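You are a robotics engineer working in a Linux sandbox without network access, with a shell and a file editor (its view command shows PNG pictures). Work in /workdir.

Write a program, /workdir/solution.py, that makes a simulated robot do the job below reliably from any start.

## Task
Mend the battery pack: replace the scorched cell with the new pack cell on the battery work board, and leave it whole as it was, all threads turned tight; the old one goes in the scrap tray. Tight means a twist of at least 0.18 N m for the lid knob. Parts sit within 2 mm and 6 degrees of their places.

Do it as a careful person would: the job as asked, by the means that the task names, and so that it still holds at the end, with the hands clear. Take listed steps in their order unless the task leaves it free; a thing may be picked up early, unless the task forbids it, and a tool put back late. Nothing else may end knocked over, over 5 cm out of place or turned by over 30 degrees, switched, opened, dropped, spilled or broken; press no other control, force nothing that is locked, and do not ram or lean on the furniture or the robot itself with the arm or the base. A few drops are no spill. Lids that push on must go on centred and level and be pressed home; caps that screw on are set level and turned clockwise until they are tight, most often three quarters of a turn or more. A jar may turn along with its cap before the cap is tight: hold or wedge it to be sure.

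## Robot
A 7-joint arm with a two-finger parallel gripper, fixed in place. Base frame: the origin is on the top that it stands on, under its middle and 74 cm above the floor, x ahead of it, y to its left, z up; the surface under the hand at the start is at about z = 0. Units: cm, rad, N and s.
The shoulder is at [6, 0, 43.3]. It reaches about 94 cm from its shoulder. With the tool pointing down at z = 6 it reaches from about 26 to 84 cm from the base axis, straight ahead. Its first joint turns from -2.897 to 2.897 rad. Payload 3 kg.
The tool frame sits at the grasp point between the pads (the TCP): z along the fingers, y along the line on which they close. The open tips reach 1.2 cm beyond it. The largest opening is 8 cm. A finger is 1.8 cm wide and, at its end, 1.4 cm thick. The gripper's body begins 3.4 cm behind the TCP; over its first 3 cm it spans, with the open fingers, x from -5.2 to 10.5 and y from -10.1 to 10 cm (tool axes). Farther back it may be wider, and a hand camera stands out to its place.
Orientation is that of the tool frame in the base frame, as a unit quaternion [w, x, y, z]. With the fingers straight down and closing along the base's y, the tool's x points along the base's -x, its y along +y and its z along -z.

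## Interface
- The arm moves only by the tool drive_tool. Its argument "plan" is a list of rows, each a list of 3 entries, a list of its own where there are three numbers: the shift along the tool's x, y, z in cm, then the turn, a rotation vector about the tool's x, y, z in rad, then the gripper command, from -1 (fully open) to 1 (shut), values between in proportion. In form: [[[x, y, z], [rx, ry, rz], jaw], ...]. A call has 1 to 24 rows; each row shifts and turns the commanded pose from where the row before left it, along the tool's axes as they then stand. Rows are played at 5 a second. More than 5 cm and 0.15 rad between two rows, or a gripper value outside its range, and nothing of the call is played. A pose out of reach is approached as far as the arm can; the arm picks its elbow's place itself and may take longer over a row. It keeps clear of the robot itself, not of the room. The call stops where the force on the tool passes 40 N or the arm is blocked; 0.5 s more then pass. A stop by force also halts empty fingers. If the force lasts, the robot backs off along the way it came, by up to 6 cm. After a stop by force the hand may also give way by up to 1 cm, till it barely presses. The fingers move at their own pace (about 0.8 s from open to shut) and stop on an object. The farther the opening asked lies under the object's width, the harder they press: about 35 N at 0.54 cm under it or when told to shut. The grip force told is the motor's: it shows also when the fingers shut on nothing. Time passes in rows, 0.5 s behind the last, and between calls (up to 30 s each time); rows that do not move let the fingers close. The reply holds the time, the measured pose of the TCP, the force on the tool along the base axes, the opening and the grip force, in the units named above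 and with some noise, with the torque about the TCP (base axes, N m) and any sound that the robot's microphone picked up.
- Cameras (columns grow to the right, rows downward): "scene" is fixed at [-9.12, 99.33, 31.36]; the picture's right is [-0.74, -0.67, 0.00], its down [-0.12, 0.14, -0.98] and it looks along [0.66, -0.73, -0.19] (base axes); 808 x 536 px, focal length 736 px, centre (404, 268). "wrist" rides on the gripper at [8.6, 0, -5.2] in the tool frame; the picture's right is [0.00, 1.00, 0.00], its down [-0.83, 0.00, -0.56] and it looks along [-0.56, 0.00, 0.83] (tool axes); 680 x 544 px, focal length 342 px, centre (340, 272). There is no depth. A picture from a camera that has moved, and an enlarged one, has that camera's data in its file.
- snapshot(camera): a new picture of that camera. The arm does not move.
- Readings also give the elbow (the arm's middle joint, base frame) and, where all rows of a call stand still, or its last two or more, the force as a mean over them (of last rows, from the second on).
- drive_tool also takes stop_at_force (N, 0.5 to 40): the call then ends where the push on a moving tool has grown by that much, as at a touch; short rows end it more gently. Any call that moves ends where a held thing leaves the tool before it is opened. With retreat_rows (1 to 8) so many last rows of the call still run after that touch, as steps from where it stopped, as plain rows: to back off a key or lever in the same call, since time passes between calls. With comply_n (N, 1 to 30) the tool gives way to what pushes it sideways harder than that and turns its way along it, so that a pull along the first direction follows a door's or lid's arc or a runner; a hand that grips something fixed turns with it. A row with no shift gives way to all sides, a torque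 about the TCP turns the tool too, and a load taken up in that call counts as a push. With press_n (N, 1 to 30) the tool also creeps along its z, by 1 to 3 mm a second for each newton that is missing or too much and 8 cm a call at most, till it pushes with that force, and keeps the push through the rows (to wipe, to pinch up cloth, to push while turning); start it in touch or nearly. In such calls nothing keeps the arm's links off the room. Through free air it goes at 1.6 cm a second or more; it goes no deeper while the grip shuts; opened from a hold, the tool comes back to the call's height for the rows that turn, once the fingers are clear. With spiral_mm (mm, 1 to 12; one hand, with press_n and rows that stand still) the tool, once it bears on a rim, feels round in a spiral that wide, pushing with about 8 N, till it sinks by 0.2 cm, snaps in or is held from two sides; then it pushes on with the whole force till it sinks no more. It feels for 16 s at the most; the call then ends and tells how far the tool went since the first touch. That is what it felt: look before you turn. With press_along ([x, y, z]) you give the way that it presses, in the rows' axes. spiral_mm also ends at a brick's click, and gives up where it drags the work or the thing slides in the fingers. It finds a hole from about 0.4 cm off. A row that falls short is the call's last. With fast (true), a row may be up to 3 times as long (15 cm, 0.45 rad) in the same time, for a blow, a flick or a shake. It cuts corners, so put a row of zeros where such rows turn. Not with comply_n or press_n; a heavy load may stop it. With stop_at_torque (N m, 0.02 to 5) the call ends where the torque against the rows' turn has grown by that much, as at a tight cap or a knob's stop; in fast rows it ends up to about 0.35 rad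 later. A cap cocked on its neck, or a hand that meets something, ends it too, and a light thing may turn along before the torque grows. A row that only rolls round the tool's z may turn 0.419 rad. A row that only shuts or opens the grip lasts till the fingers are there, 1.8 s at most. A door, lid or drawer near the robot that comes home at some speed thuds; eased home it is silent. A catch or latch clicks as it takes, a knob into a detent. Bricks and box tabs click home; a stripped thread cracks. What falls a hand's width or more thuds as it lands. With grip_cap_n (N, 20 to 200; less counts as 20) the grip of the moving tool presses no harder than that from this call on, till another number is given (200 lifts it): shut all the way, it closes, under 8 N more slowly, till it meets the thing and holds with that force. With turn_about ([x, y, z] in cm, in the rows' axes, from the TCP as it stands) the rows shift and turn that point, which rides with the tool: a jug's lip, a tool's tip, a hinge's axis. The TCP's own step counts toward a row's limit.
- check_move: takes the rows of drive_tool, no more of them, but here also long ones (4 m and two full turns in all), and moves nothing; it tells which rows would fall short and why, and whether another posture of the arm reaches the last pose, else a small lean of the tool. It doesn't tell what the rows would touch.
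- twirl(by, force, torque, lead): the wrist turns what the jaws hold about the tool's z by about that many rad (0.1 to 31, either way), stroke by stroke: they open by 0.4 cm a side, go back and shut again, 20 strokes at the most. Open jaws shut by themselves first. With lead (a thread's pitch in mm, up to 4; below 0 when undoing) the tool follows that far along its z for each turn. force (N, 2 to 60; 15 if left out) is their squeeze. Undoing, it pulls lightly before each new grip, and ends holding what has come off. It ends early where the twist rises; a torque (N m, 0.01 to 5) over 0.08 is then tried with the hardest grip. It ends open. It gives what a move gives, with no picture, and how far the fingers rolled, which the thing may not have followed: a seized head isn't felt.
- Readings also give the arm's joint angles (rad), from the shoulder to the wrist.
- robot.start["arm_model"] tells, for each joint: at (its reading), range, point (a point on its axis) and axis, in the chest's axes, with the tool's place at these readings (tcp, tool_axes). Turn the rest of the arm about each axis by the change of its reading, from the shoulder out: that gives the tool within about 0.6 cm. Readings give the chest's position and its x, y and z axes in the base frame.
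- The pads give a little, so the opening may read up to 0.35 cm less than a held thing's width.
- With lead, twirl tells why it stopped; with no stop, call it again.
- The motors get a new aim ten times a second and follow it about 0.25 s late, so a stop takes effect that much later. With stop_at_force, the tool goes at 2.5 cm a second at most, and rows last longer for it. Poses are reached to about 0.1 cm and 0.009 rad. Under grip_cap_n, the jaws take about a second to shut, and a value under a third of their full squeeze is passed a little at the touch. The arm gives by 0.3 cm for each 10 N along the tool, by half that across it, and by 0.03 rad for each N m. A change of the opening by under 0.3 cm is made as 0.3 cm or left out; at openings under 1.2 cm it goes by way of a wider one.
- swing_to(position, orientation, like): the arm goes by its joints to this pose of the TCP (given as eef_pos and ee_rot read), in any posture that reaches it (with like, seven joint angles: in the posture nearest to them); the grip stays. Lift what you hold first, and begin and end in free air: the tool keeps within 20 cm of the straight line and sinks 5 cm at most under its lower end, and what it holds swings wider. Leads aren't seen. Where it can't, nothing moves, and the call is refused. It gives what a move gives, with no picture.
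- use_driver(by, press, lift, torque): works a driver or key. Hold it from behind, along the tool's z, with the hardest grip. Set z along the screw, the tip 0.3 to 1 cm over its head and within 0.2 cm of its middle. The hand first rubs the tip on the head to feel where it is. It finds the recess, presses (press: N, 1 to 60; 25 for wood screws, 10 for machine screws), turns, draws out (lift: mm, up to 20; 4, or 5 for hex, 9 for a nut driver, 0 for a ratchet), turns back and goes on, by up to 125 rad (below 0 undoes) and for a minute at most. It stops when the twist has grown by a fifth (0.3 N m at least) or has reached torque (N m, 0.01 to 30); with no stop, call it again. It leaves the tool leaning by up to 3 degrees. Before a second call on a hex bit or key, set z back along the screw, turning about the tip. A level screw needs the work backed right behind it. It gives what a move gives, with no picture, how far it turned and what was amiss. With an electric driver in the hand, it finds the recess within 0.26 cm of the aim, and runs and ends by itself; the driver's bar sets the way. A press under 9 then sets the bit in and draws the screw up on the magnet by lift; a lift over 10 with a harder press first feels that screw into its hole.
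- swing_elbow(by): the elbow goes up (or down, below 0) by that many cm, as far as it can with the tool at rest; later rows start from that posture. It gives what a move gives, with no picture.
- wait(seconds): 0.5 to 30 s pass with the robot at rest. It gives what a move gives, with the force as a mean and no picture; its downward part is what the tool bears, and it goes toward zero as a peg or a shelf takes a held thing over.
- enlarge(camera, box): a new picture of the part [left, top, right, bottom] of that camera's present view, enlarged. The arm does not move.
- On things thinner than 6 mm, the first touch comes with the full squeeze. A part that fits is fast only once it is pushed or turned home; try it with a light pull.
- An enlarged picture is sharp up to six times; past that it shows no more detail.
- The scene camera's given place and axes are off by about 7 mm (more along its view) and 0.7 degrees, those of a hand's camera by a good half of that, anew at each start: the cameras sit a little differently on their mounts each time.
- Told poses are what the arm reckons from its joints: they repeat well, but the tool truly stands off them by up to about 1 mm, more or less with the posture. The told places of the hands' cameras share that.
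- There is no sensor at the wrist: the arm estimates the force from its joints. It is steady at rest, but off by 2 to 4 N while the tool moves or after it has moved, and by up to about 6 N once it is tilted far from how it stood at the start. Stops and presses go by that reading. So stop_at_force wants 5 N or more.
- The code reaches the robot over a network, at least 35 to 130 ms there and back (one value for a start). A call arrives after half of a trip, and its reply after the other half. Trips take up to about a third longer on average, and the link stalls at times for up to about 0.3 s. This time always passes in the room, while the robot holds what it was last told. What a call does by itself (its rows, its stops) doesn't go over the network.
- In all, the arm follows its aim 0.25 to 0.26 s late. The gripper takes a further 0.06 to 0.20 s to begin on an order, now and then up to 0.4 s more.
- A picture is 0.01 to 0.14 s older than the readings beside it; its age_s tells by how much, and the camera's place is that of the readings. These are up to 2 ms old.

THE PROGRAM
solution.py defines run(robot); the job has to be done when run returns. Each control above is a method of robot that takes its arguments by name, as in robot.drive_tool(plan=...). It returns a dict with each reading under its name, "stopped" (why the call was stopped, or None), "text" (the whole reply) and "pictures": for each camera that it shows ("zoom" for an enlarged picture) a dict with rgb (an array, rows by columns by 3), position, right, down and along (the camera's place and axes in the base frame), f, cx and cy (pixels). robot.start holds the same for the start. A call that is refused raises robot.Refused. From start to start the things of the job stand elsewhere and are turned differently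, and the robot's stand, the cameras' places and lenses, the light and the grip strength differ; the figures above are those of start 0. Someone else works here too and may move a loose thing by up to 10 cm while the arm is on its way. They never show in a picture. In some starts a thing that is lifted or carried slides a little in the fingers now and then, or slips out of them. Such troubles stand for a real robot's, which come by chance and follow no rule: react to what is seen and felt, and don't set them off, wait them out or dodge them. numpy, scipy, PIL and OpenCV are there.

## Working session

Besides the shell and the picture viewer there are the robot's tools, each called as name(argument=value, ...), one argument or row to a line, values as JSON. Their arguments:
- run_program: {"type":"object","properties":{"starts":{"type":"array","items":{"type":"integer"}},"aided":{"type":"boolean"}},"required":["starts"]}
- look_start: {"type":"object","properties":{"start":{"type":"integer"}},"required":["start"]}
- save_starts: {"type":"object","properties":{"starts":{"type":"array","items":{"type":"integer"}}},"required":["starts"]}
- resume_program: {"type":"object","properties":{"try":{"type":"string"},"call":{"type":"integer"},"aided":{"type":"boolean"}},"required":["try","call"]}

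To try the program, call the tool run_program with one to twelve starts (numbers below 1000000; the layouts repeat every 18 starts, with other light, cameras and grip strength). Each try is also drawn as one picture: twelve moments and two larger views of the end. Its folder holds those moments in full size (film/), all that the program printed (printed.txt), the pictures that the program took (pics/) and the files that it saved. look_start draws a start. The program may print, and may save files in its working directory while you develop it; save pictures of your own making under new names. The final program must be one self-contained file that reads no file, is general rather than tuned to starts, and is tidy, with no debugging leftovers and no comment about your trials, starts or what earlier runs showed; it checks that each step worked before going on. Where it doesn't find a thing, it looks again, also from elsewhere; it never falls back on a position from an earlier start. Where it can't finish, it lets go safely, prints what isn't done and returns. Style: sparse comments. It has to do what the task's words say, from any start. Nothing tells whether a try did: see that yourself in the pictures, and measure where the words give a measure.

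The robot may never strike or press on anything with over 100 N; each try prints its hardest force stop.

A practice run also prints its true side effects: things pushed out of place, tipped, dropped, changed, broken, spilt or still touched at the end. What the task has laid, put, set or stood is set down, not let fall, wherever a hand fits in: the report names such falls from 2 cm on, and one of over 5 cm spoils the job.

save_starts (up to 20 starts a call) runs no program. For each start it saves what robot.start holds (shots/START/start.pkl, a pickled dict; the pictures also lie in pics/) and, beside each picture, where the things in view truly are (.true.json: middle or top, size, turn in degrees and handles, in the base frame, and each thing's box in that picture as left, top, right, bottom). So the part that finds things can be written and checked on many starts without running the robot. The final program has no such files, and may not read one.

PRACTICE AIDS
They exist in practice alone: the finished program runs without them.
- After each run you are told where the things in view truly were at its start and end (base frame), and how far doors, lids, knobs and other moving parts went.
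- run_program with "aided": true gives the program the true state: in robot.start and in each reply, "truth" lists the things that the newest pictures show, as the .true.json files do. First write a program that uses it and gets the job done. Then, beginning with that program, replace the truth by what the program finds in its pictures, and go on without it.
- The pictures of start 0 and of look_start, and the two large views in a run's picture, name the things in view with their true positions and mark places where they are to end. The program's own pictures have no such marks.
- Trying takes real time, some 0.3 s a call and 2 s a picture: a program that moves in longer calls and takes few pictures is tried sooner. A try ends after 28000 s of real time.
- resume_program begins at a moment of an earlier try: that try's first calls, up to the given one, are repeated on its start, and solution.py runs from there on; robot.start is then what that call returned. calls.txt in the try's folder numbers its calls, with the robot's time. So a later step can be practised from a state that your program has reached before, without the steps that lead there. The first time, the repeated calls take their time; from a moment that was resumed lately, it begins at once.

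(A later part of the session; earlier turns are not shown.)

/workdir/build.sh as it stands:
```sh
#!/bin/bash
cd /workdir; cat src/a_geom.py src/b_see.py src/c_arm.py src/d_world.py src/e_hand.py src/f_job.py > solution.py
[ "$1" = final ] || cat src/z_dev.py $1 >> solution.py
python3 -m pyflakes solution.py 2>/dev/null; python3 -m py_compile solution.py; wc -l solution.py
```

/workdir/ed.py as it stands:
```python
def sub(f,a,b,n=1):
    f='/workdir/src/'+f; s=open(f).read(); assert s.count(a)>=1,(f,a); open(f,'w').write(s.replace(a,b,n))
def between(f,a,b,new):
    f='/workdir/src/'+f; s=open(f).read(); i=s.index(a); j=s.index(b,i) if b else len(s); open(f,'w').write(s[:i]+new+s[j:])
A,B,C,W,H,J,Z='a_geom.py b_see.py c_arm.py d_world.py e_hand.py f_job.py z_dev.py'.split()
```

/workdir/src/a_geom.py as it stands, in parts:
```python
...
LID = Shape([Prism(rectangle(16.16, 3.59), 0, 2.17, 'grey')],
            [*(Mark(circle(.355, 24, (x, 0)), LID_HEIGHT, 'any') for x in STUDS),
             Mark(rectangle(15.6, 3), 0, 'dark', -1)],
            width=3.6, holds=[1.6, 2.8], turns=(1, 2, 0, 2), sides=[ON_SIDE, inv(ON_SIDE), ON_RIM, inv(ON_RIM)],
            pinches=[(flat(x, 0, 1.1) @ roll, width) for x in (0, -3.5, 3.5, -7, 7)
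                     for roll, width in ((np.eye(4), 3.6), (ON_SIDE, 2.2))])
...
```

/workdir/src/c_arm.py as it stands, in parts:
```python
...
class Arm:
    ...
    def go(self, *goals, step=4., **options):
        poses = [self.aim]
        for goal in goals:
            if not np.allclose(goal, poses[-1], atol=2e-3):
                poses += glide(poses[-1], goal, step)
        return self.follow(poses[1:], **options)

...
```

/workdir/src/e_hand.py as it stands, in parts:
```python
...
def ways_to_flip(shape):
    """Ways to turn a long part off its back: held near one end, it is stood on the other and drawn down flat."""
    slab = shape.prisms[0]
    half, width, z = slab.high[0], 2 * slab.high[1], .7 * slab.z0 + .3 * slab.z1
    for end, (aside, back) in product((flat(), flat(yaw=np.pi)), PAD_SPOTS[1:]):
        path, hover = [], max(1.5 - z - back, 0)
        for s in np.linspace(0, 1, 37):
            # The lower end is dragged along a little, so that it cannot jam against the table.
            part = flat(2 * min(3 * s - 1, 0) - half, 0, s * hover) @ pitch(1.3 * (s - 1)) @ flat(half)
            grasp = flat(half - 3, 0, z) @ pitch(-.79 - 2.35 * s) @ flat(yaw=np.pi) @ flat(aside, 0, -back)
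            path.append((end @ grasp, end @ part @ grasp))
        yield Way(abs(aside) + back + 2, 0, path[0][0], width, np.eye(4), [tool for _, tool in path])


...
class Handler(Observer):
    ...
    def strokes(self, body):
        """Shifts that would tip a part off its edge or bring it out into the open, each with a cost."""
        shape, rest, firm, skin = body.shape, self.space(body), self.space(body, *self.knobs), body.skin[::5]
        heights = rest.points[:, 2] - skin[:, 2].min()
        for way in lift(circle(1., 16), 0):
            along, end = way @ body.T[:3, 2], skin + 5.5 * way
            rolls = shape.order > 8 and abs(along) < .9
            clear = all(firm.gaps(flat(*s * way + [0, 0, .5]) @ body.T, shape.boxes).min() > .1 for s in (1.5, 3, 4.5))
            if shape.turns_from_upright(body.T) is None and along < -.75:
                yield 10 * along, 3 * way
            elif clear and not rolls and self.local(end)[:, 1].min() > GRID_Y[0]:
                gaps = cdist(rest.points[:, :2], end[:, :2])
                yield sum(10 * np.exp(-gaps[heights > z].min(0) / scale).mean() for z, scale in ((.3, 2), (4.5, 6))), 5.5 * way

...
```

resume_program(
  try="020_start104",
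  call=253,
  aided=true,
)

```text
start 104: the program ran to its end; ended at 564 s after 95 calls; force stops 0; side effects: none; picture: runs/024_start104/film.png
truly, at the start (base frame, cm): pack cell middle [54.1, 6.3, 5.4], turned 45.0 degrees; pack cell middle [55.6, 7.8, 5.4], turned 45.0 degrees; pack cell middle [57.1, 9.4, 5.4], turned 45.0 degrees; pack cell middle [46.3, -6.3, 4.7], turned -125.0 degrees; pack cell middle [60.2, 12.4, 5.4], turned 45.0 degrees; pack lid middle [57.1, 9.4, 9.6], turned 45.0 degrees; lid knob middle [52.3, 4.5, 11.4], turned 45.0 degrees; lid knob middle [61.9, 14.2, 11.4], turned 45.0 degrees; scorched cell middle [58.6, 10.9, 5.4], turned 45.0 degrees; scrap top [71.1, 24.4, 1.8], turned 45.0 degrees; battery pack leaflet middle [35.2, 27.8, 13.3], turned 38.0 degrees; battery work board middle [53.6, 12.9, 1.6], turned 45.0 degrees
truly, at the end (base frame, cm): pack cell middle [54.1, 6.3, 5.5], turned 46.0 degrees; pack cell middle [55.6, 7.8, 5.5], turned 46.0 degrees; pack cell middle [57.2, 9.4, 5.5], turned 46.0 degrees; pack cell middle [57.2, -10.4, 3.3], turned -70.0 degrees; pack cell middle [60.2, 12.4, 5.5], turned 46.0 degrees; contact board middle [71.4, -2.0, 0.8], turned 45.0 degrees; pack lid middle [75.5, -8.2, 1.1], turned 44.0 degrees; lid knob middle [60.1, -3.6, 0.8], turned 91.0 degrees; lid knob middle [69.5, 5.1, 0.8], turned 98.0 degrees; scorched cell middle [71.5, 24.8, 5.1], turned 56.0 degrees; scrap top [71.1, 24.4, 1.8], turned 45.0 degrees; cell case middle [57.1, 9.4, 6.4], turned 45.0 degrees; battery work board middle [53.6, 12.9, 1.6], turned 45.0 degrees; scrap tray middle [71.1, 24.4, 2.5], turned 45.0 degrees
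```

resume_program(
  try="020_start115",
  call=127,
  aided=true,
)

```text
start 115: the program ran to its end; ended at 309 s after 52 calls; force stops 0; side effects: none; picture: runs/025_start115/film.png
truly, at the start (base frame, cm): pack cell middle [50.6, 16.9, 5.4], turned 45.0 degrees; pack cell middle [52.1, 18.4, 5.4], turned 45.0 degrees; pack cell middle [53.6, 19.9, 5.4], turned 45.0 degrees; pack cell middle [56.8, 9.4, 3.3], turned -126.0 degrees; pack lid middle [53.6, 19.9, 9.6], turned 45.0 degrees; lid knob middle [48.8, 15.1, 11.4], turned 45.0 degrees; lid knob middle [58.4, 24.7, 11.4], turned 45.0 degrees; scrap top [67.5, 35.0, 1.8], turned 45.0 degrees; cell case middle [53.6, 19.9, 6.4], turned 45.0 degrees; battery work board middle [50.1, 23.5, 1.6], turned 45.0 degrees; battery pack leaflet middle [33.3, 39.7, 13.3], turned 50.0 degrees
truly, at the end (base frame, cm): pack cell middle [50.5, 16.9, 5.5], turned 45.0 degrees; pack cell middle [52.1, 18.4, 5.5], turned 45.0 degrees; pack cell middle [53.6, 19.9, 5.5], turned 45.0 degrees; pack cell middle [56.8, 9.4, 3.3], turned -126.0 degrees; pack cell middle [56.6, 22.9, 5.5], turned 45.0 degrees; pack lid middle [53.6, 19.9, 9.6], turned 45.0 degrees; lid knob middle [66.3, 14.3, 0.8], turned 90.0 degrees; lid knob middle [72.6, 19.1, 0.8], turned 90.0 degrees; scorched cell middle [55.1, 21.4, 5.5], turned 45.0 degrees; scrap top [67.5, 35.0, 1.8], turned 45.0 degrees; scrap tray middle [67.5, 35.0, 2.5], turned 45.0 degrees; cell case middle [53.6, 19.9, 6.4], turned 45.0 degrees; battery work board middle [50.1, 23.5, 1.6], turned 45.0 degrees
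```

```bash
cd /workdir && for r in 023_start107 024_start104 025_start115; do echo == $r; grep -E "^(<<|Stopped|EXC|END)" runs/$r/log.txt | grep -vE "measure|look_closely|check_grip|seize" | cut -c1-130; done
```

```text
== 023_start107
<< drag contact board  [  -1.91  -10.93    1.55 -173.73  176.95] cpu 3.0
<< search contact board  [  -1.82  -12.29    1.44 -174.96  180.  ] cpu 11.3
<< take contact board True [  -1.73  -12.29    1.44 -174.87  180.  ] cpu 0.3
<< set_down contact board True [ -23.94  -17.03    1.44 -179.9   180.  ] cpu 0.3
<< park contact board  [ -23.94  -17.03    1.44 -179.9   180.  ] cpu 0.7
<< rearrange contact board True [ -23.94  -17.03    1.44 -179.9   180.  ] cpu 2.0
<< pick contact board  [ -23.94  -17.03    1.44 -179.9   180.  ] cpu 2.0
<< take contact board True [-23.95 -17.08   1.44 179.46 180.  ] cpu 0.3
<< search contact board  [-18.95 -12.3    0.    61.81   0.  ] cpu 6.7
<< take contact board True [-19.   -12.32  -0.    61.97   0.  ] cpu 0.2
<< pick contact board  [-19.   -12.32  -0.    61.97   0.  ] cpu 0.2
<< set_down contact board True [-18.85 -12.07   0.   135.12   0.  ] cpu 0.3
<< park contact board  [-18.85 -12.07   0.   135.12   0.  ] cpu 0.4
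<< withdraw    cpu 0.0
END 96 calls 368 s real
== 024_start104
<< drag new cell  [  1.07 -14.5    0.82  74.43  76.25] cpu 0.7
<< find_plus_end new cell  [  0.96 -15.61   0.91  70.62  90.  ] cpu 0.4
<< search new cell  [  0.96 -15.61   0.91  70.62  90.  ] cpu 3.5
<< take new cell True [  1.01 -15.48   0.91  70.84  90.  ] cpu 0.2
<< set_down new cell True [-16.4  -11.6    0.91 -43.51  90.  ] cpu 0.2
<< park new cell  [-16.4  -11.6    0.91 -43.51  90.  ] cpu 0.9
<< rearrange new cell True [-16.4  -11.6    0.91 -43.51  90.  ] cpu 2.6
<< pick new cell  [-16.4  -11.6    0.91 -43.51  90.  ] cpu 2.6
<< take new cell True [-16.28 -11.74   0.91 -44.14  90.  ] cpu 0.2
<< set_down new cell True [-13.88 -14.24   0.    85.49   0.  ] cpu 0.9
<< park new cell  [-13.88 -14.24   0.    85.49   0.  ] cpu 1.4
<< rearrange new cell True [-13.88 -14.24   0.    85.49   0.  ] cpu 2.5
<< pick new cell  [-13.88 -14.24   0.    85.49   0.  ] cpu 2.5
<< take new cell True [-13.83 -14.08   0.    85.49   0.44] cpu 0.2
<< pick new cell  [-13.83 -14.08   0.    85.49   0.44] cpu 0.3
<< set_down new cell True [-13.88 -14.06   0.    45.15   0.  ] cpu 1.0
<< park new cell  [-13.88 -14.06   0.    45.15   0.  ] cpu 1.2
<< withdraw    cpu 0.0
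END 95 calls 245 s real
== 025_start115
<< drag second lid knob  [ 10.33  -8.43   2.78 109.13  89.27] cpu 0.8
<< search second lid knob  [ 10.36  -5.44   0.48 102.6   37.89] cpu 7.5
<< take second lid knob True [ 10.3   -5.44   0.48 102.12  37.89] cpu 0.2
<< set_down second lid knob True [ 13.02 -14.01   0.    59.89   0.  ] cpu 0.4
<< park second lid knob  [ 13.02 -14.01   0.    59.89   0.  ] cpu 0.7
<< rearrange second lid knob True [ 13.02 -14.01   0.    59.89   0.  ] cpu 1.4
<< pick second lid knob  [ 13.02 -14.01   0.    59.89   0.  ] cpu 1.4
<< take second lid knob True [ 13.01 -13.97  -0.    16.17   0.  ] cpu 0.3
<< pick second lid knob  [ 13.01 -13.97  -0.    16.17   0.  ] cpu 0.4
<< set_down second lid knob True [ 12.89 -13.99   0.    -0.22   0.  ] cpu 0.3
<< park second lid knob  [ 12.89 -13.99   0.    -0.22   0.  ] cpu 0.5
<< withdraw    cpu 0.0
END 52 calls 158 s real
```

resume_program(
  try="020_start101",
  call=432,
  aided=true,
)

```text
start 101: the program ran to its end; ended at 727 s after 42 calls; force stops 0; side effects: none; picture: runs/026_start101/film.png
truly, at the start (base frame, cm): pack cell middle [61.2, 13.4, 5.4], turned 45.0 degrees; pack cell middle [62.7, 14.9, 5.4], turned 45.0 degrees; pack cell middle [64.2, 16.4, 5.4], turned 45.0 degrees; pack cell middle [45.3, -2.1, 4.7], turned -101.0 degrees; pack cell middle [67.2, 19.5, 5.4], turned 45.0 degrees; pack lid middle [64.2, 16.4, 9.6], turned 45.0 degrees; lid knob middle [59.4, 11.6, 11.4], turned 45.0 degrees; lid knob middle [69.0, 21.2, 11.4], turned 45.0 degrees; scorched cell middle [65.7, 17.9, 5.4], turned 45.0 degrees; scrap top [78.1, 31.5, 1.8], turned 45.0 degrees; battery pack leaflet middle [43.4, 34.3, 13.3], turned 40.0 degrees
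truly, at the end (base frame, cm): pack cell middle [61.2, 13.3, 5.5], turned 45.0 degrees; pack cell middle [62.7, 14.8, 5.5], turned 45.0 degrees; pack cell middle [64.2, 16.4, 5.5], turned 45.0 degrees; pack cell middle [65.7, 17.9, 5.5], turned -86.0 degrees; pack cell middle [67.2, 19.4, 5.5], turned 45.0 degrees; pack lid middle [64.3, 16.3, 9.6], turned 45.0 degrees; lid knob middle [59.4, 11.6, 11.5], turned 73.0 degrees; lid knob middle [79.8, 10.7, 0.8], turned 0.0 degrees; scorched cell middle [75.4, 29.1, 5.1], turned 90.0 degrees; scrap top [78.1, 31.5, 1.8], turned 45.0 degrees; cell case middle [64.2, 16.4, 6.4], turned 45.0 degrees; scrap tray middle [78.1, 31.5, 2.5], turned 45.0 degrees; battery work board middle [60.7, 20.0, 1.6], turned 45.0 degrees
```

resume_program(
  try="020_start114",
  call=313,
  aided=true,
)

```text
start 114: the program ran to its end; ended at 1490 s after 579 calls; force stops 0; side effects: none; picture: runs/027_start114/film.png
truly, at the start (base frame, cm): pack cell middle [50.5, 16.9, 5.4], turned 45.0 degrees; pack cell middle [52.1, 18.4, 5.4], turned 45.0 degrees; pack cell middle [53.6, 20.0, 5.4], turned 45.0 degrees; pack cell middle [54.5, 30.4, 4.7], turned -109.0 degrees; pack cell middle [56.6, 23.0, 5.4], turned 45.0 degrees; pack lid middle [53.6, 20.0, 9.6], turned 45.0 degrees; lid knob middle [48.8, 15.1, 11.4], turned 45.0 degrees; lid knob middle [58.4, 24.8, 11.4], turned 45.0 degrees; scorched cell middle [55.1, 21.5, 5.4], turned 45.0 degrees; scrap top [67.5, 35.0, 1.8], turned 45.0 degrees; cell case middle [53.6, 20.0, 6.4], turned 45.0 degrees; battery work board middle [50.1, 23.5, 1.6], turned 45.0 degrees
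truly, at the end (base frame, cm): 
Stopped: the contact board was not found. Not done: shift
```

```bash
cd /workdir && for r in 026_start101 027_start114; do echo == $r; grep -E "^(<<|Stopped|EXC|END|TRUTH)" runs/$r/log.txt | grep -vE "measure|check_grip|seize" | cut -c1-330 | head -50; done
```

```text
== 026_start101
<< drag second lid knob  [ 10.91 -12.63   0.    13.64   0.  ] cpu 0.7
<< look_closely    cpu 8.5
<< search second lid knob  [  7.73 -14.73   0.   -12.41   0.  ] cpu 8.5
TRUTH [('pack cell', array([-4.4, -0.1,  5.5]), 0), ('pack cell', array([-2.3, -0.1,  5.5]), 0), ('pack cell', array([-0.1,  0. ,  5.5]), 0), ('pack cell', array([2. , 0. , 5.5]), 0), ('pack cell', array([4.2, 0. , 5.5]), 0), ('pack lid', array([-0.1, -0.1,  9.6]), 0), ('lid knob', array([-6.9, -0. , 11.5]), 0), ('lid knob', arr
<< take second lid knob True [  7.73 -14.78  -0.   -57.33   0.  ] cpu 0.4
<< pick second lid knob  [  7.73 -14.78  -0.   -57.33   0.  ] cpu 0.4
<< set_down second lid knob True [  7.02 -15.07   0.   -44.78   0.  ] cpu 0.3
<< park second lid knob  [  7.02 -15.07   0.   -44.78   0.  ] cpu 0.6
<< withdraw    cpu 0.0
END 42 calls 127 s real
== 027_start114
<< drag contact board  [  0.12  -9.28   1.44 172.89 180.  ] cpu 3.2
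<< look_closely    cpu 8.1
<< search contact board  [  1.65  -9.37   1.44 172.89 180.  ] cpu 8.1
TRUTH []
<< rearrange contact board False [  1.65  -9.37   1.44 172.89 180.  ] cpu 0.6
<< look_closely    cpu 7.0
<< search first lid knob  [ -7.   -12.43   0.   -41.19   0.  ] cpu 7.0
TRUTH []
<< take first lid knob False [ -7.   -12.43   0.   -41.19   0.  ] cpu 7.2
<< pick first lid knob  [ -7.   -12.43   0.   -41.19   0.  ] cpu 7.2
<< make_room contact board True [  1.65  -9.37   1.44 172.89 180.  ] cpu 7.2
<< pick contact board  [  1.65  -9.37   1.44 172.89 180.  ] cpu 7.7
<< rearrange contact board False [  1.65  -9.37   1.44 172.89 180.  ] cpu 0.5
<< take first lid knob True [ -6.91 -12.42   0.     3.97   0.  ] cpu 0.3
<< pick first lid knob  [ -6.91 -12.42   0.     3.97   0.  ] cpu 0.3
<< set_down first lid knob True [ -7.91 -19.07   0.    -0.48   0.  ] cpu 0.3
<< park first lid knob  [ -7.91 -19.07   0.    -0.48   0.  ] cpu 0.5
<< make_room contact board True [  1.65  -9.37   1.44 172.89 180.  ] cpu 0.8
<< pick contact board  [  1.65  -9.37   1.44 172.89 180.  ] cpu 1.3
<< rearrange contact board False [  1.65  -9.37   1.44 172.89 180.  ] cpu 0.5
<< take lid True [  7.17 -15.18  -0.    -0.56   0.  ] cpu 0.2
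<< pick lid  [  7.17 -15.18  -0.    -0.56   0.  ] cpu 0.2
<< set_down lid True [-21.94 -18.96   0.     0.05   0.  ] cpu 0.2
<< park lid  [-21.94 -18.96   0.     0.05   0.  ] cpu 0.3
<< make_room contact board True [  1.65  -9.37   1.44 172.89 180.  ] cpu 0.4
<< pick contact board  [  1.65  -9.37   1.44 172.89 180.  ] cpu 1.0
<< take contact board True [  1.69  -9.43   1.44 172.66 180.  ] cpu 0.2
<< set_down contact board True [-24.93   5.02   2.84  89.92 180.  ] cpu 0.3
<< park contact board  [-24.93   5.02   2.84  89.92 180.  ] cpu 0.5
<< rearrange contact board True [-24.93   5.02   2.84  89.92 180.  ] cpu 1.5
<< pick contact board  [-24.93   5.02   2.84  89.92 180.  ] cpu 1.5
<< take contact board True [-24.94   5.01   2.84  90.42 180.  ] cpu 0.2
<< look_closely    cpu 7.5
<< search contact board  [-35.31   2.36   1.44 -69.31 180.  ] cpu 7.5
TRUTH []
<< take contact board True [-35.29   2.26   1.44 -69.83 180.  ] cpu 0.2
<< look_closely    cpu 7.3
<< search contact board  [-32.88  -2.23   1.44  96.7  180.  ] cpu 7.3
TRUTH []
<< take contact board True [-32.88  -2.34   1.44  96.8  180.  ] cpu 0.2
<< look_closely    cpu 3.2
<< search contact board  [ -36.99   -0.14    1.34 -104.19  113.45] cpu 3.2
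TRUTH []
<< rearrange contact board False [ -36.99   -0.14    1.34 -104.19  113.45] cpu 0.1
<< make_room contact board False [ -36.99   -0.14    1.34 -104.19  113.45] cpu 0.0
<< drag contact board  [ -38.93    0.67    1.34 -104.19  113.45] cpu 4.6
<< look_closely    cpu 7.1
<< search contact board  [ -39.74    0.96    1.34 -103.34  113.45] cpu 7.1
TRUTH []
<< pick contact board  [ -39.74    0.96    1.34 -103.34  113.45] cpu 11.8
```

View /workdir/runs/027_start114/film.png

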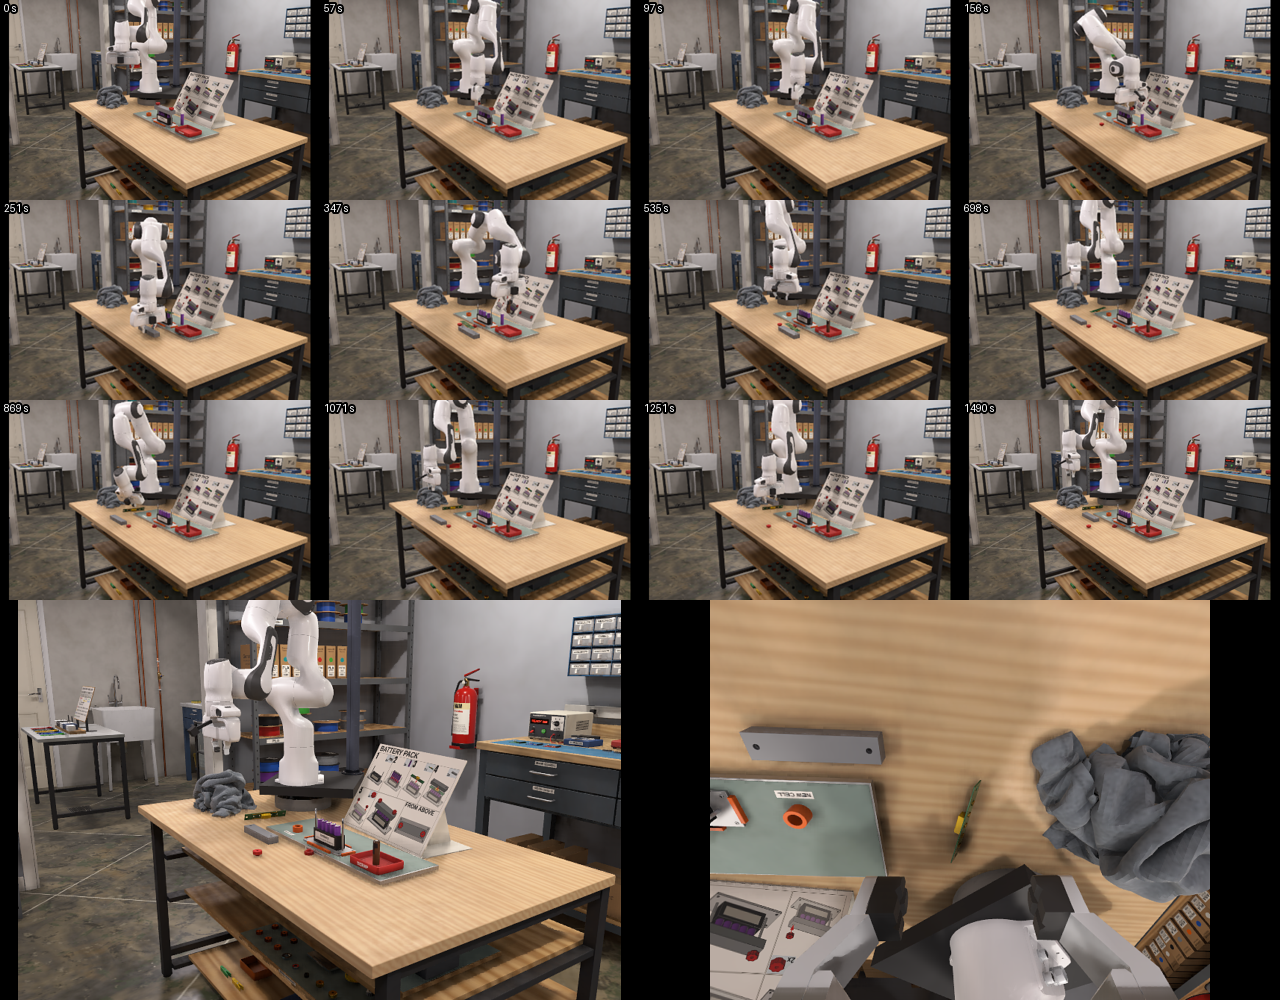

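```bash
cd /workdir && n=$(grep -n "take contact board True \[-24.94" runs/027_start114/log.txt | head -1 | cut -d: -f1); sed -n "$((n-12)),$((n+22))p" runs/027_start114/log.txt | cut -c1-260; echo; n=$(grep -n "take contact board True \[-23.95" runs/023_start107/log.txt | head -1 | cut -d: -f1); sed -n "$((n-6)),$((n+22))p" runs/023_start107/log.txt | cut -c1-260
```

```text
#99 659.0 drive 13 {'stop_at_force': 14} [-24.85  -3.33   6.96] w-0.90 e [-0.04  0.16 -0.  ] [-4. -2. -1.] F [-0.6, -0.6, -0.2] -0.08 g 3.95 0.0 q7 0.0 
#100 snapshot 
   fit measure [0.9]
<< measure contact board True [-24.92   5.     2.84  90.02 180.  ] cpu 0.1
#101 662.5 drive 14 {'stop_at_force': 10} [-24.83   0.17   3.45] w-0.82 e [-0.02  0.14  0.01] [-4. -2. -3.] F [0.4, 0.0, -0.2] 0.09 g 3.95 0.0 q7 -0.051 
#102 663.5 drive 1  [-24.92   0.23   3.45] w-0.82 e [-0.06  0.19  0.01] [-3. -1.  1.] F [0.5, 0.1, -0.4] 0.11 g 3.95 0.0 q7 -0.054 
#103 664.9 drive 2  [-24.91   0.22   3.45] w-0.82 e [-0.05  0.19  0.01] [-2. -2.  0.] F [0.6, 0.1, -0.3] 0.09 g 2.52 38.1 q7 -0.054 
#104 snapshot 
   fit seize [0.75]
   fit fit_grip [0.79]
<< seize contact board True [-24.94   5.01   2.84  90.42 180.  ] cpu 0.1 grip [ -3.05  -0.04  -3.91  -0.43 134.95] seen [ -3.06  -0.04  -3.9   -0.4  134.95] 0.79
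#105 666.4 drive 4  [-24.91   0.21   4.43] w-0.83 e [-0.04  0.18 -0.01] [-2. -2.  0.] F [1.0, -0.5, -0.1] -0.05 g 2.52 37.6 q7 -0.042 
<< take contact board True [-24.94   5.01   2.84  90.42 180.  ] cpu 0.2
>> park contact board
>> set_down contact board
#106 672.4 drive 24  [-26.72 -14.91  16.07] w-0.26 e [-0.04  0.14 -0.02] [-0.  2. -6.] F [-0.6, 0.3, -0.1] -0.05 g 2.52 38.3 q7 -0.653 
#107 676.5 drive 18  [-32.96 -15.46  16.08] w2.26 e [-0.05  0.12 -0.01] [-0. -2. -7.] F [0.8, -1.0, 0.1] -0.05 g 2.52 38.0 q7 -2.904 
#108 679.7 drive 13  [-32.89   2.77  14.06] w2.29 e [-0.    0.16 -0.04] [-0.  1. -2.] F [0.3, -0.7, -2.0] -0.05 g 2.52 37.8 q7 -2.95 
#109 680.5 drive 1 {'stop_at_force': 14} [-32.89   2.76  14.09] w2.29 e [-0.    0.15 -0.01] [-0.  1. -2.] F [0.3, -0.1, -2.1] -0.03 g 2.52 37.5 q7 -2.95 
#110 snapshot 
   fit fit_grip [0.72]
   fit fit_grip [0.73]
   fit fit_grip [0.71]
<< check_grip contact board  [-32.84   4.52   9.47 -90.2   74.62] cpu 0.1 grip [ -3.05  -0.04  -3.91  -0.43 134.95] seen [ -3.06  -0.04  -3.9   -0.4  134.95] 0.79
#111 682.3 drive 5 {'stop_at_force': 12} [-32.87   2.77  12.67] w2.30 e [ 0.    0.17 -0.02] [-0.  1. -2.] F [1.2, -1.4, -1.9] -0.02 g 2.52 38.0 q7 -2.95 
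#112 683.9 drive 5 {'stop_at_force': 8} [-32.85   2.81  11.98] w2.31 e [-0.02  0.22 -0.02] [-0.  1. -2.] F [0.4, 0.2, -1.2] -0.11 g 2.52 37.5 q7 -2.95 
#113 687.6 drive 24 {'stop_at_force': 20} [-32.88  -4.72   9.24] w2.28 e [-1.5   1.68  2.97] [187. 192.  -7.] F [1.5, -0.8, -0.5] 0.01 g 0.0 27.2 q7 -2.909 stopped in row 16: the held thing left the tool; the commanded pose is now the measured one
#114 688.8 drive 1  [-32.86  -4.7    9.22] w2.28 e [ 0.    0.02 -0.02] [-0. -2.  2.] F [1.3, -0.8, -0.4] 0.03 g 2.9 0.0 q7 -2.909 
#115 690.5 drive 6  [-32.88  -7.3   12.97] w2.23 e [-0.02  0.02  0.07] [-0. -2.  2.] F [0.0, -1.1, -2.7] -0.22 g 2.9 0.0 q7 -2.909 
>> search contact board
>> look_closely 
#116 694.7 drive 18  [-31.36  -9.05  18.67] w2.14 e [-0.06  0.04 -0.03] [-5. -5.  3.] F [-0.1, -0.7, -0.2] 0.03 g 2.9 0.0 q7 -2.925 
#117 695.5 drive 1  [-31.37  -9.07  18.71] w2.14 e [-0.05  0.01  0.01] [-5. -3.  3.] F [0.4, -1.3, 0.0] 0.08 g 2.9 0.0 q7 -2.929 
#118 696.3 drive 1 {'stop_at_force': 14} [-31.37  -9.07  18.71] w2.14 e [-0.05  0.01  0.01] [-5. -3.  3.] F [0.3, -1.3, -0.1] 0.07 g 2.9 0.0 q7 -2.929 
#119 snapshot 

#49 612.5 drive 2  [-19.44 -17.11   2.05] w-0.29 e [ 0.04 -0.03  0.03] [ 3. -4.  2.] F [1.4, 1.6, -0.7] 0.0 g 2.52 29.9 q7 -0.583 
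#50 snapshot 
   fit seize [0.73]
   fit fit_grip [0.75]
<< seize contact board True [-23.95 -17.08   1.44 179.46 180.  ] cpu 0.1 grip [ -2.86   0.03  -3.69   1.32 135.02] seen [ -2.84   0.03  -3.68   1.39 135.88] 0.75
#51 614.0 drive 4  [-19.44 -17.09   3.02] w-0.29 e [ 0.03 -0.01  0.01] [ 2. -4.  3.] F [0.0, 1.2, -1.9] -0.01 g 2.52 30.1 q7 -0.586 
<< take contact board True [-23.95 -17.08   1.44 179.46 180.  ] cpu 0.3
>> park contact board
>> set_down contact board
#52 620.2 drive 24  [-18.71 -20.46  13.76] w0.81 e [-0.01 -0.02  0.01] [ 2. -3. -5.] F [2.0, 0.9, -0.1] -0.12 g 2.52 29.6 q7 -1.463 
#53 622.2 drive 7  [-32.85 -23.83  13.74] w1.88 e [-0.01 -0.01 -0.02] [ 1. -5. -7.] F [1.9, -0.6, 1.6] -0.06 g 2.52 29.9 q7 -2.416 
#54 623.2 swing 0 {'by': 30} [-32.89 -23.79  13.73] w1.89 e [-0.06 -0.01 -0.03] [ 1. -5. -2.] F [2.1, -0.5, 1.5] -0.11 g 2.52 29.8 q7 -2.546 out of reach, approached as far as the arm can: row 1
#55 626.6 drive 14  [-19.96 -10.94  13.75] w1.89 e [-0.01 -0.01  0.  ] [ 1. -3. -4.] F [1.3, -0.1, 0.0] 0.15 g 2.52 29.9 q7 -2.482 
#56 627.3 drive 1 {'stop_at_force': 14} [-19.97 -10.94  13.74] w1.89 e [-0.02 -0.02 -0.01] [-0. -2. -0.] F [1.3, -0.1, 0.0] 0.16 g 2.52 29.6 q7 -2.482 
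#57 snapshot 
   fit fit_grip [0.8]
   fit fit_grip [0.8]
   fit fit_grip [0.84]
<< check_grip contact board  [ -18.71   -9.68    9.4  -134.77   74.85] cpu 0.1 grip [ -2.86   0.03  -3.69   1.32 135.02] seen [ -2.84   0.03  -3.68   1.39 135.88] 0.75
#58 629.0 drive 5 {'stop_at_force': 12} [-19.92 -10.97  12.37] w1.90 e [ 0.04 -0.    0.01] [-0. -2. -0.] F [1.0, -0.5, 0.3] 0.19 g 2.52 30.1 q7 -2.491 
#59 630.6 drive 5 {'stop_at_force': 8} [-19.96 -10.94  11.65] w1.91 e [-0.01 -0.01 -0.  ] [-1. -2. -2.] F [0.6, 0.5, -0.3] 0.14 g 2.52 30.6 q7 -2.496 
#60 634.6 drive 24 {'stop_at_force': 20} [-25.61 -16.54   8.65] w1.80 e [-0.06  1.88  2.53] [236.   1.  -4.] F [2.2, 0.5, 0.2] 0.21 g 0.0 23.7 q7 -2.409 stopped in row 17: the held thing left the tool; the commanded pose is now the measured one
#61 635.6 drive 1  [-25.6  -16.54   8.66] w1.80 e [0.01 0.01 0.01] [ 0. -0.  0.] F [2.4, 0.4, 0.2] 0.21 g 2.91 0.0 q7 -2.409 
#62 637.3 drive 6  [-27.41 -18.31  12.43] w1.77 e [-0.01 -0.02  0.04] [ 0. -0.  1.] F [2.3, 0.8, 0.9] 0.13 g 2.91 0.0 q7 -2.4 
>> search contact board
>> look_closely 
#63 641.9 drive 20  [-25.32 -16.27  18.38] w2.10 e [ 0.02 -0.03  0.01] [-1.  2.  3.] F [1.0, 0.0, 0.7] 0.1 g 2.91 0.2 q7 -2.712 
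#64 642.7 swing 0 {'by': 30} [-25.32 -16.29  18.37] w2.10 e [ 0.03 -0.04 -0.  ] [-1.  2.  1.] F [0.9, -0.2, 0.8] 0.11 g 2.91 0.0 q7 -2.712 out of reach, approached as far as the arm can: row 1
#65 643.5 drive 1  [-25.32 -16.29  18.37] w2.10 e [ 0.03 -0.04 -0.  ] [-1.  2.  1.] F [0.9, -0.1, 0.8] 0.1 g 2.91 0.1 q7 -2.712 
```

```bash
cd /workdir && for f in runs/01[5-9]*/log.txt runs/02*/log.txt; do grep -nE "stop_at_force': 20" $f | cut -c1-250 | sed "s|^|$(dirname $f | cut -c6-) |"; grep -E "<< seize contact.*grip \[.* 1(3|2)[0-9]\.[0-9]* *\]" $f | cut -c1-170; done; grep -n "CONTACT *=" -A8 src/*.py | head -30
```

```text
017_start0 246:#157 280.0 drive 24 {'stop_at_force': 20} [ 14.12 -15.88   7.02] w1.66 e [ 0.05 -0.11  0.14] [ 0. 10.  1.] F [0.7, 2.3, 2.5] 0.19 g 3.61 35.1 q7 -2.4 
017_start0 247:#158 283.0 drive 12 {'stop_at_force': 20} [ 13.   -15.9    1.63] w1.21 e [-0.08 -0.1   0.13] [-0.  6.  5.] F [0.5, 1.5, 4.1] 0.13 g 3.61 34.8 q7 -2.208 
017_start0 338:#195 360.8 drive 24 {'stop_at_force': 20} [ 15.24 -15.93   7.06] w1.66 e [-0.08 -0.07  0.19] [ 4. 10. -1.] F [-1.0, 1.4, 2.3] 0.16 g 3.61 34.9 q7 -2.29 
017_start0 339:#196 363.7 drive 12 {'stop_at_force': 20} [ 14.01 -15.89   1.64] w1.20 e [-0.09 -0.11  0.14] [ 2. 15.  6.] F [-0.3, 3.1, 3.2] 0.0 g 3.61 35.2 q7 -2.077 
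017_start14 248:#159 278.7 drive 24 {'stop_at_force': 20} [ -5.77 -19.14   7.13] w1.19 e [ 0.14 -0.06  0.25] [ 10. -14.   2.] F [-1.4, -0.1, 2.6] -0.05 g 3.59 34.4 q7 -1.763 
017_start14 249:#160 281.7 drive 12 {'stop_at_force': 20} [ -7.02 -19.15   1.63] w0.16 e [ 0.15 -0.06  0.13] [ 7. -8.  1.] F [-0.3, 2.8, 0.8] -0.22 g 3.59 34.1 q7 -1.311 
017_start14 385:#226 423.6 drive 24 {'stop_at_force': 20} [ -5.85 -19.06   7.05] w1.16 e [ 0.03 -0.06  0.17] [ 4. -6. -0.] F [-4.7, 0.9, 1.0] -0.08 g 3.59 33.9 q7 -1.634 
017_start14 386:#227 426.6 drive 12 {'stop_at_force': 20} [ -7.11 -19.02   1.62] w0.16 e [-0.   -0.03  0.12] [ 6. -7.  1.] F [-0.3, 2.0, 1.7] -0.09 g 3.59 33.6 q7 -1.229 
017_start3 255:#166 285.0 drive 24 {'stop_at_force': 20} [ -1.64 -19.16   7.25] w0.65 e [ 0.19 -0.17  0.38] [ -0. -16.   6.] F [-0.6, -0.2, 4.8] -0.25 g 3.59 43.0 q7 -1.367 
017_start3 256:#167 288.0 drive 12 {'stop_at_force': 20} [ -2.9  -19.09   1.67] w-0.10 e [ 0.18 -0.09  0.17] [ -2. -14.   0.] F [-2.0, -0.4, 2.1] -0.21 g 3.59 42.4 q7 -0.967 
017_start3 348:#205 374.8 drive 24 {'stop_at_force': 20} [ -0.62 -19.11   7.13] w0.61 e [ 0.21 -0.11  0.26] [  0. -17.   5.] F [-2.0, -0.9, 3.7] -0.16 g 3.59 42.7 q7 -1.271 
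017_start3 349:#206 377.9 drive 12 {'stop_at_force': 20} [ -1.9  -18.97   1.58] w-0.11 e [0.18 0.03 0.08] [ -2. -14.   5.] F [-1.7, 0.8, 0.3] -0.08 g 3.59 42.8 q7 -0.904 
017_start9 253:#164 282.6 drive 24 {'stop_at_force': 20} [ -2.74 -18.99   6.97] w0.82 e [0.06 0.08 0.1 ] [ 6. -7.  5.] F [-0.1, 1.1, 2.4] 0.0 g 3.59 31.0 q7 -1.456 
017_start9 254:#165 285.5 drive 12 {'stop_at_force': 20} [ -3.98 -19.05   1.64] w-0.04 e [0.1  0.04 0.14] [ 6. -6.  9.] F [-0.3, 0.8, 0.5] -0.01 g 3.59 31.0 q7 -1.044 
017_start9 341:#198 369.0 drive 24 {'stop_at_force': 20} [ -1.72 -19.1    7.08] w0.79 e [0.15 0.   0.21] [  9. -13.   3.] F [-1.8, -0.1, 2.0] -0.04 g 3.59 31.7 q7 -1.396 
017_start9 342:#199 371.9 drive 12 {'stop_at_force': 20} [ -2.92 -18.98   1.58] w-0.06 e [0.1  0.13 0.08] [  8. -11.   3.] F [-0.1, 1.4, 0.9] -0.04 g 3.59 30.9 q7 -0.995 
018_start2 587:#366 593.8 drive 24 {'stop_at_force': 20} [-24.95   3.26  10.75] w2.11 e [-1.54  1.61  3.07] [198. 194.   4.] F [-0.8, -0.2, 1.2] -0.17 g 0.0 33.9 q7 -2.747 stopped in row 15: the held thing left the tool; the commanded pose is now the measured o
<< seize contact board True [  -6.95    9.47    2.84 -159.22  180.  ] cpu 0.1 grip [ -3.02  -0.02  -3.86  -1.02 134.95] seen [ -3.04  -0.02  -3.83  -0.93 134.54] 0.68
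<< seize contact board True [ -18.91  -23.54    1.44 -132.81  180.  ] cpu 0.1 grip [ -2.86  -0.03  -3.65   0.32 134.88] seen [ -2.89  -0.03  -3.61   0.39 134.83] 0.82
023_start107 103:#60 634.6 drive 24 {'stop_at_force': 20} [-25.61 -16.54   8.65] w1.80 e [-0.06  1.88  2.53] [236.   1.  -4.] F [2.2, 0.5, 0.2] 0.21 g 0.0 23.7 q7 -2.409 stopped in row 17: the held thing left the tool; the commanded pose is now the measured one
<< seize contact board True [-23.95 -17.08   1.44 179.46 180.  ] cpu 0.1 grip [ -2.86   0.03  -3.69   1.32 135.02] seen [ -2.84   0.03  -3.68   1.39 135.88] 0.75
027_start114 223:#113 687.6 drive 24 {'stop_at_force': 20} [-32.88  -4.72   9.24] w2.28 e [-1.5   1.68  2.97] [187. 192.  -7.] F [1.5, -0.8, -0.5] 0.01 g 0.0 27.2 q7 -2.909 stopped in row 16: the held thing left the tool; the commanded pose is now the measured on
027_start114 276:#146 756.0 drive 24 {'stop_at_force': 20} [-33.    -4.61   9.54] w2.28 e [-1.66  1.66  3.26] [207. 207.  -0.] F [-1.3, -0.2, 2.0] -0.03 g 0.17 37.5 q7 -2.704 stopped in row 15: the held thing left the tool; the commanded pose is now the measured 
027_start114 327:#177 824.9 drive 24 {'stop_at_force': 20} [-33.09  -6.99   6.3 ] w2.36 e [-0.04 -0.07  0.03] [ 7.  9. -1.] F [0.6, -1.4, 1.8] 0.03 g 0.14 37.6 q7 -2.47 
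<< seize contact board True [-24.94   5.01   2.84  90.42 180.  ] cpu 0.1 grip [ -3.05  -0.04  -3.91  -0.43 134.95] seen [ -3.06  -0.04  -3.9   -0.4  134.95] 0.79
<< seize contact board True [-35.29   2.26   1.44 -69.83 180.  ] cpu 0.1 grip [ -3.16   0.    -3.98   0.38 134.85] seen [ -3.18   0.    -3.91   0.19 135.19] 0.83
<< seize contact board True [-32.88  -2.34   1.44  96.8  180.  ] cpu 0.1 grip [ -3.15   0.01  -3.96   0.56 134.6 ] seen [ -3.15   0.01  -3.95   0.59 134.79] 0.84
src/a_geom.py:240:CONTACT = Shape([Prism(rectangle(15.14, 2.57), .2, .41, 'green'), Prism(rectangle(3.42, 1.56), .45, 1.44, 'yellow'),
src/a_geom.py-241-                 Prism(rectangle(9.5, .9), 0, .2)],
src/a_geom.py-242-                [*(Mark(circle(.37, 24, (x, 0)), .41, 'any') for x in STUDS),
src/a_geom.py-243-                 *(Mark(circle(.45, 24, (x, 0)), 0, 'any', -1) for x in SLOTS)],
src/a_geom.py-244-                width=1.52, holds=[1.9], turns=(None, None, 0, 2), sides=[ON_EDGE, inv(ON_EDGE)],
src/a_geom.py-245-                pinches=[(flat(z=1), 1.52), (flat(z=1, yaw=np.pi / 2), 3.4),
src/a_geom.py-246-                         *((flat(x, 0, .45), 2.55) for x in (0, -3.5, 3.5, -6.5, 6.5))])
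src/a_geom.py-247-CELL, OLD_CELL = (
src/a_geom.py-248-    Shape([Prism(circle(.91, 32), .1, 6.38, colour), Prism(circle(.7, 8), 0, CELL_LENGTH)], [mark],
```

```bash
cd /workdir && python3 - <<'E'
from ed import *
sub(H,"""        for s in np.linspace(0, 1, 37):
""","""        # A thin board would twist out of the fingers on the way: it is only leaned over, and sinks flat when let go.
        for s in np.linspace(0, 1 if shape is LID else .12, 37):
""")
sub(H,"""is None and along < -.75:
                yield 10 * along, 3 * way""","""is None and along > .75:
                yield -10 * along, 3 * way""")
E
./build.sh x7.py
```

```text
1899 solution.py
```

resume_program(
  try="020_start107",
  call=348,
  aided=true,
)

```text
start 107: the program ran to its end; ended at 694 s after 97 calls; force stops 0; side effects: none; picture: runs/028_start107/film.png
truly, at the start (base frame, cm): pack cell middle [61.2, 6.3, 5.4], turned 45.0 degrees; pack cell middle [62.7, 7.8, 5.4], turned 45.0 degrees; pack cell middle [64.2, 9.4, 5.4], turned 45.0 degrees; pack cell middle [53.4, -4.9, 4.7], turned 30.0 degrees; pack cell middle [67.2, 12.4, 5.4], turned 45.0 degrees; pack lid middle [64.2, 9.4, 9.6], turned 45.0 degrees; lid knob middle [59.4, 4.5, 11.4], turned 45.0 degrees; lid knob middle [69.0, 14.2, 11.4], turned 45.0 degrees; scorched cell middle [65.7, 10.9, 5.4], turned 45.0 degrees; scrap top [78.1, 24.4, 1.8], turned 45.0 degrees; grey work t-shirt middle [20.9, -39.6, 4.4], its own corners (two of the hem, then the upper outer ends) [[28.1, -45.7, 0.3], [18.9, -40.2, 0.2], [35.7, -36.2, 1.2], [21.6, -48.7, 0.1]], the middle of its top edge [15.4, -29.6, 0.5], 12% lying open
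truly, at the end (base frame, cm): pack cell middle [61.2, 6.3, 5.5], turned 46.0 degrees; pack cell middle [62.7, 7.8, 5.5], turned 46.0 degrees; pack cell middle [64.2, 9.3, 5.5], turned 46.0 degrees; pack cell middle [65.7, 10.9, 5.5], turned -35.0 degrees; pack cell middle [67.2, 12.4, 5.5], turned 45.0 degrees; contact board middle [58.0, -14.0, 0.8], turned -90.0 degrees; pack lid middle [77.8, -4.0, 1.1], turned 45.0 degrees; lid knob middle [69.1, -7.7, 0.8], turned 125.0 degrees; lid knob middle [76.5, 7.4, 0.8], turned 92.0 degrees; scorched cell middle [77.1, 23.1, 5.1], turned 50.0 degrees; scrap top [78.1, 24.4, 1.8], turned 45.0 degrees; cell case middle [64.2, 9.4, 6.4], turned 45.0 degrees; battery work board middle [60.7, 12.9, 1.6], turned 45.0 degrees
```

resume_program(
  try="020_start114",
  call=313,
  aided=true,
)

```text
start 114: the program ran to its end; ended at 968 s after 234 calls; force stops 1, the hardest at 40 N; side effects: none; picture: runs/029_start114/film.png
truly, at the start (base frame, cm): pack cell middle [50.5, 16.9, 5.4], turned 45.0 degrees; pack cell middle [52.1, 18.4, 5.4], turned 45.0 degrees; pack cell middle [53.6, 20.0, 5.4], turned 45.0 degrees; pack cell middle [54.5, 30.4, 4.7], turned -109.0 degrees; pack cell middle [56.6, 23.0, 5.4], turned 45.0 degrees; pack lid middle [53.6, 20.0, 9.6], turned 45.0 degrees; lid knob middle [48.8, 15.1, 11.4], turned 45.0 degrees; lid knob middle [58.4, 24.8, 11.4], turned 45.0 degrees; scorched cell middle [55.1, 21.5, 5.4], turned 45.0 degrees; scrap top [67.5, 35.0, 1.8], turned 45.0 degrees; cell case middle [53.6, 20.0, 6.4], turned 45.0 degrees; battery work board middle [50.1, 23.5, 1.6], turned 45.0 degrees
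truly, at the end (base frame, cm): 
Stopped: the arm did not get through. Not done: shift
```

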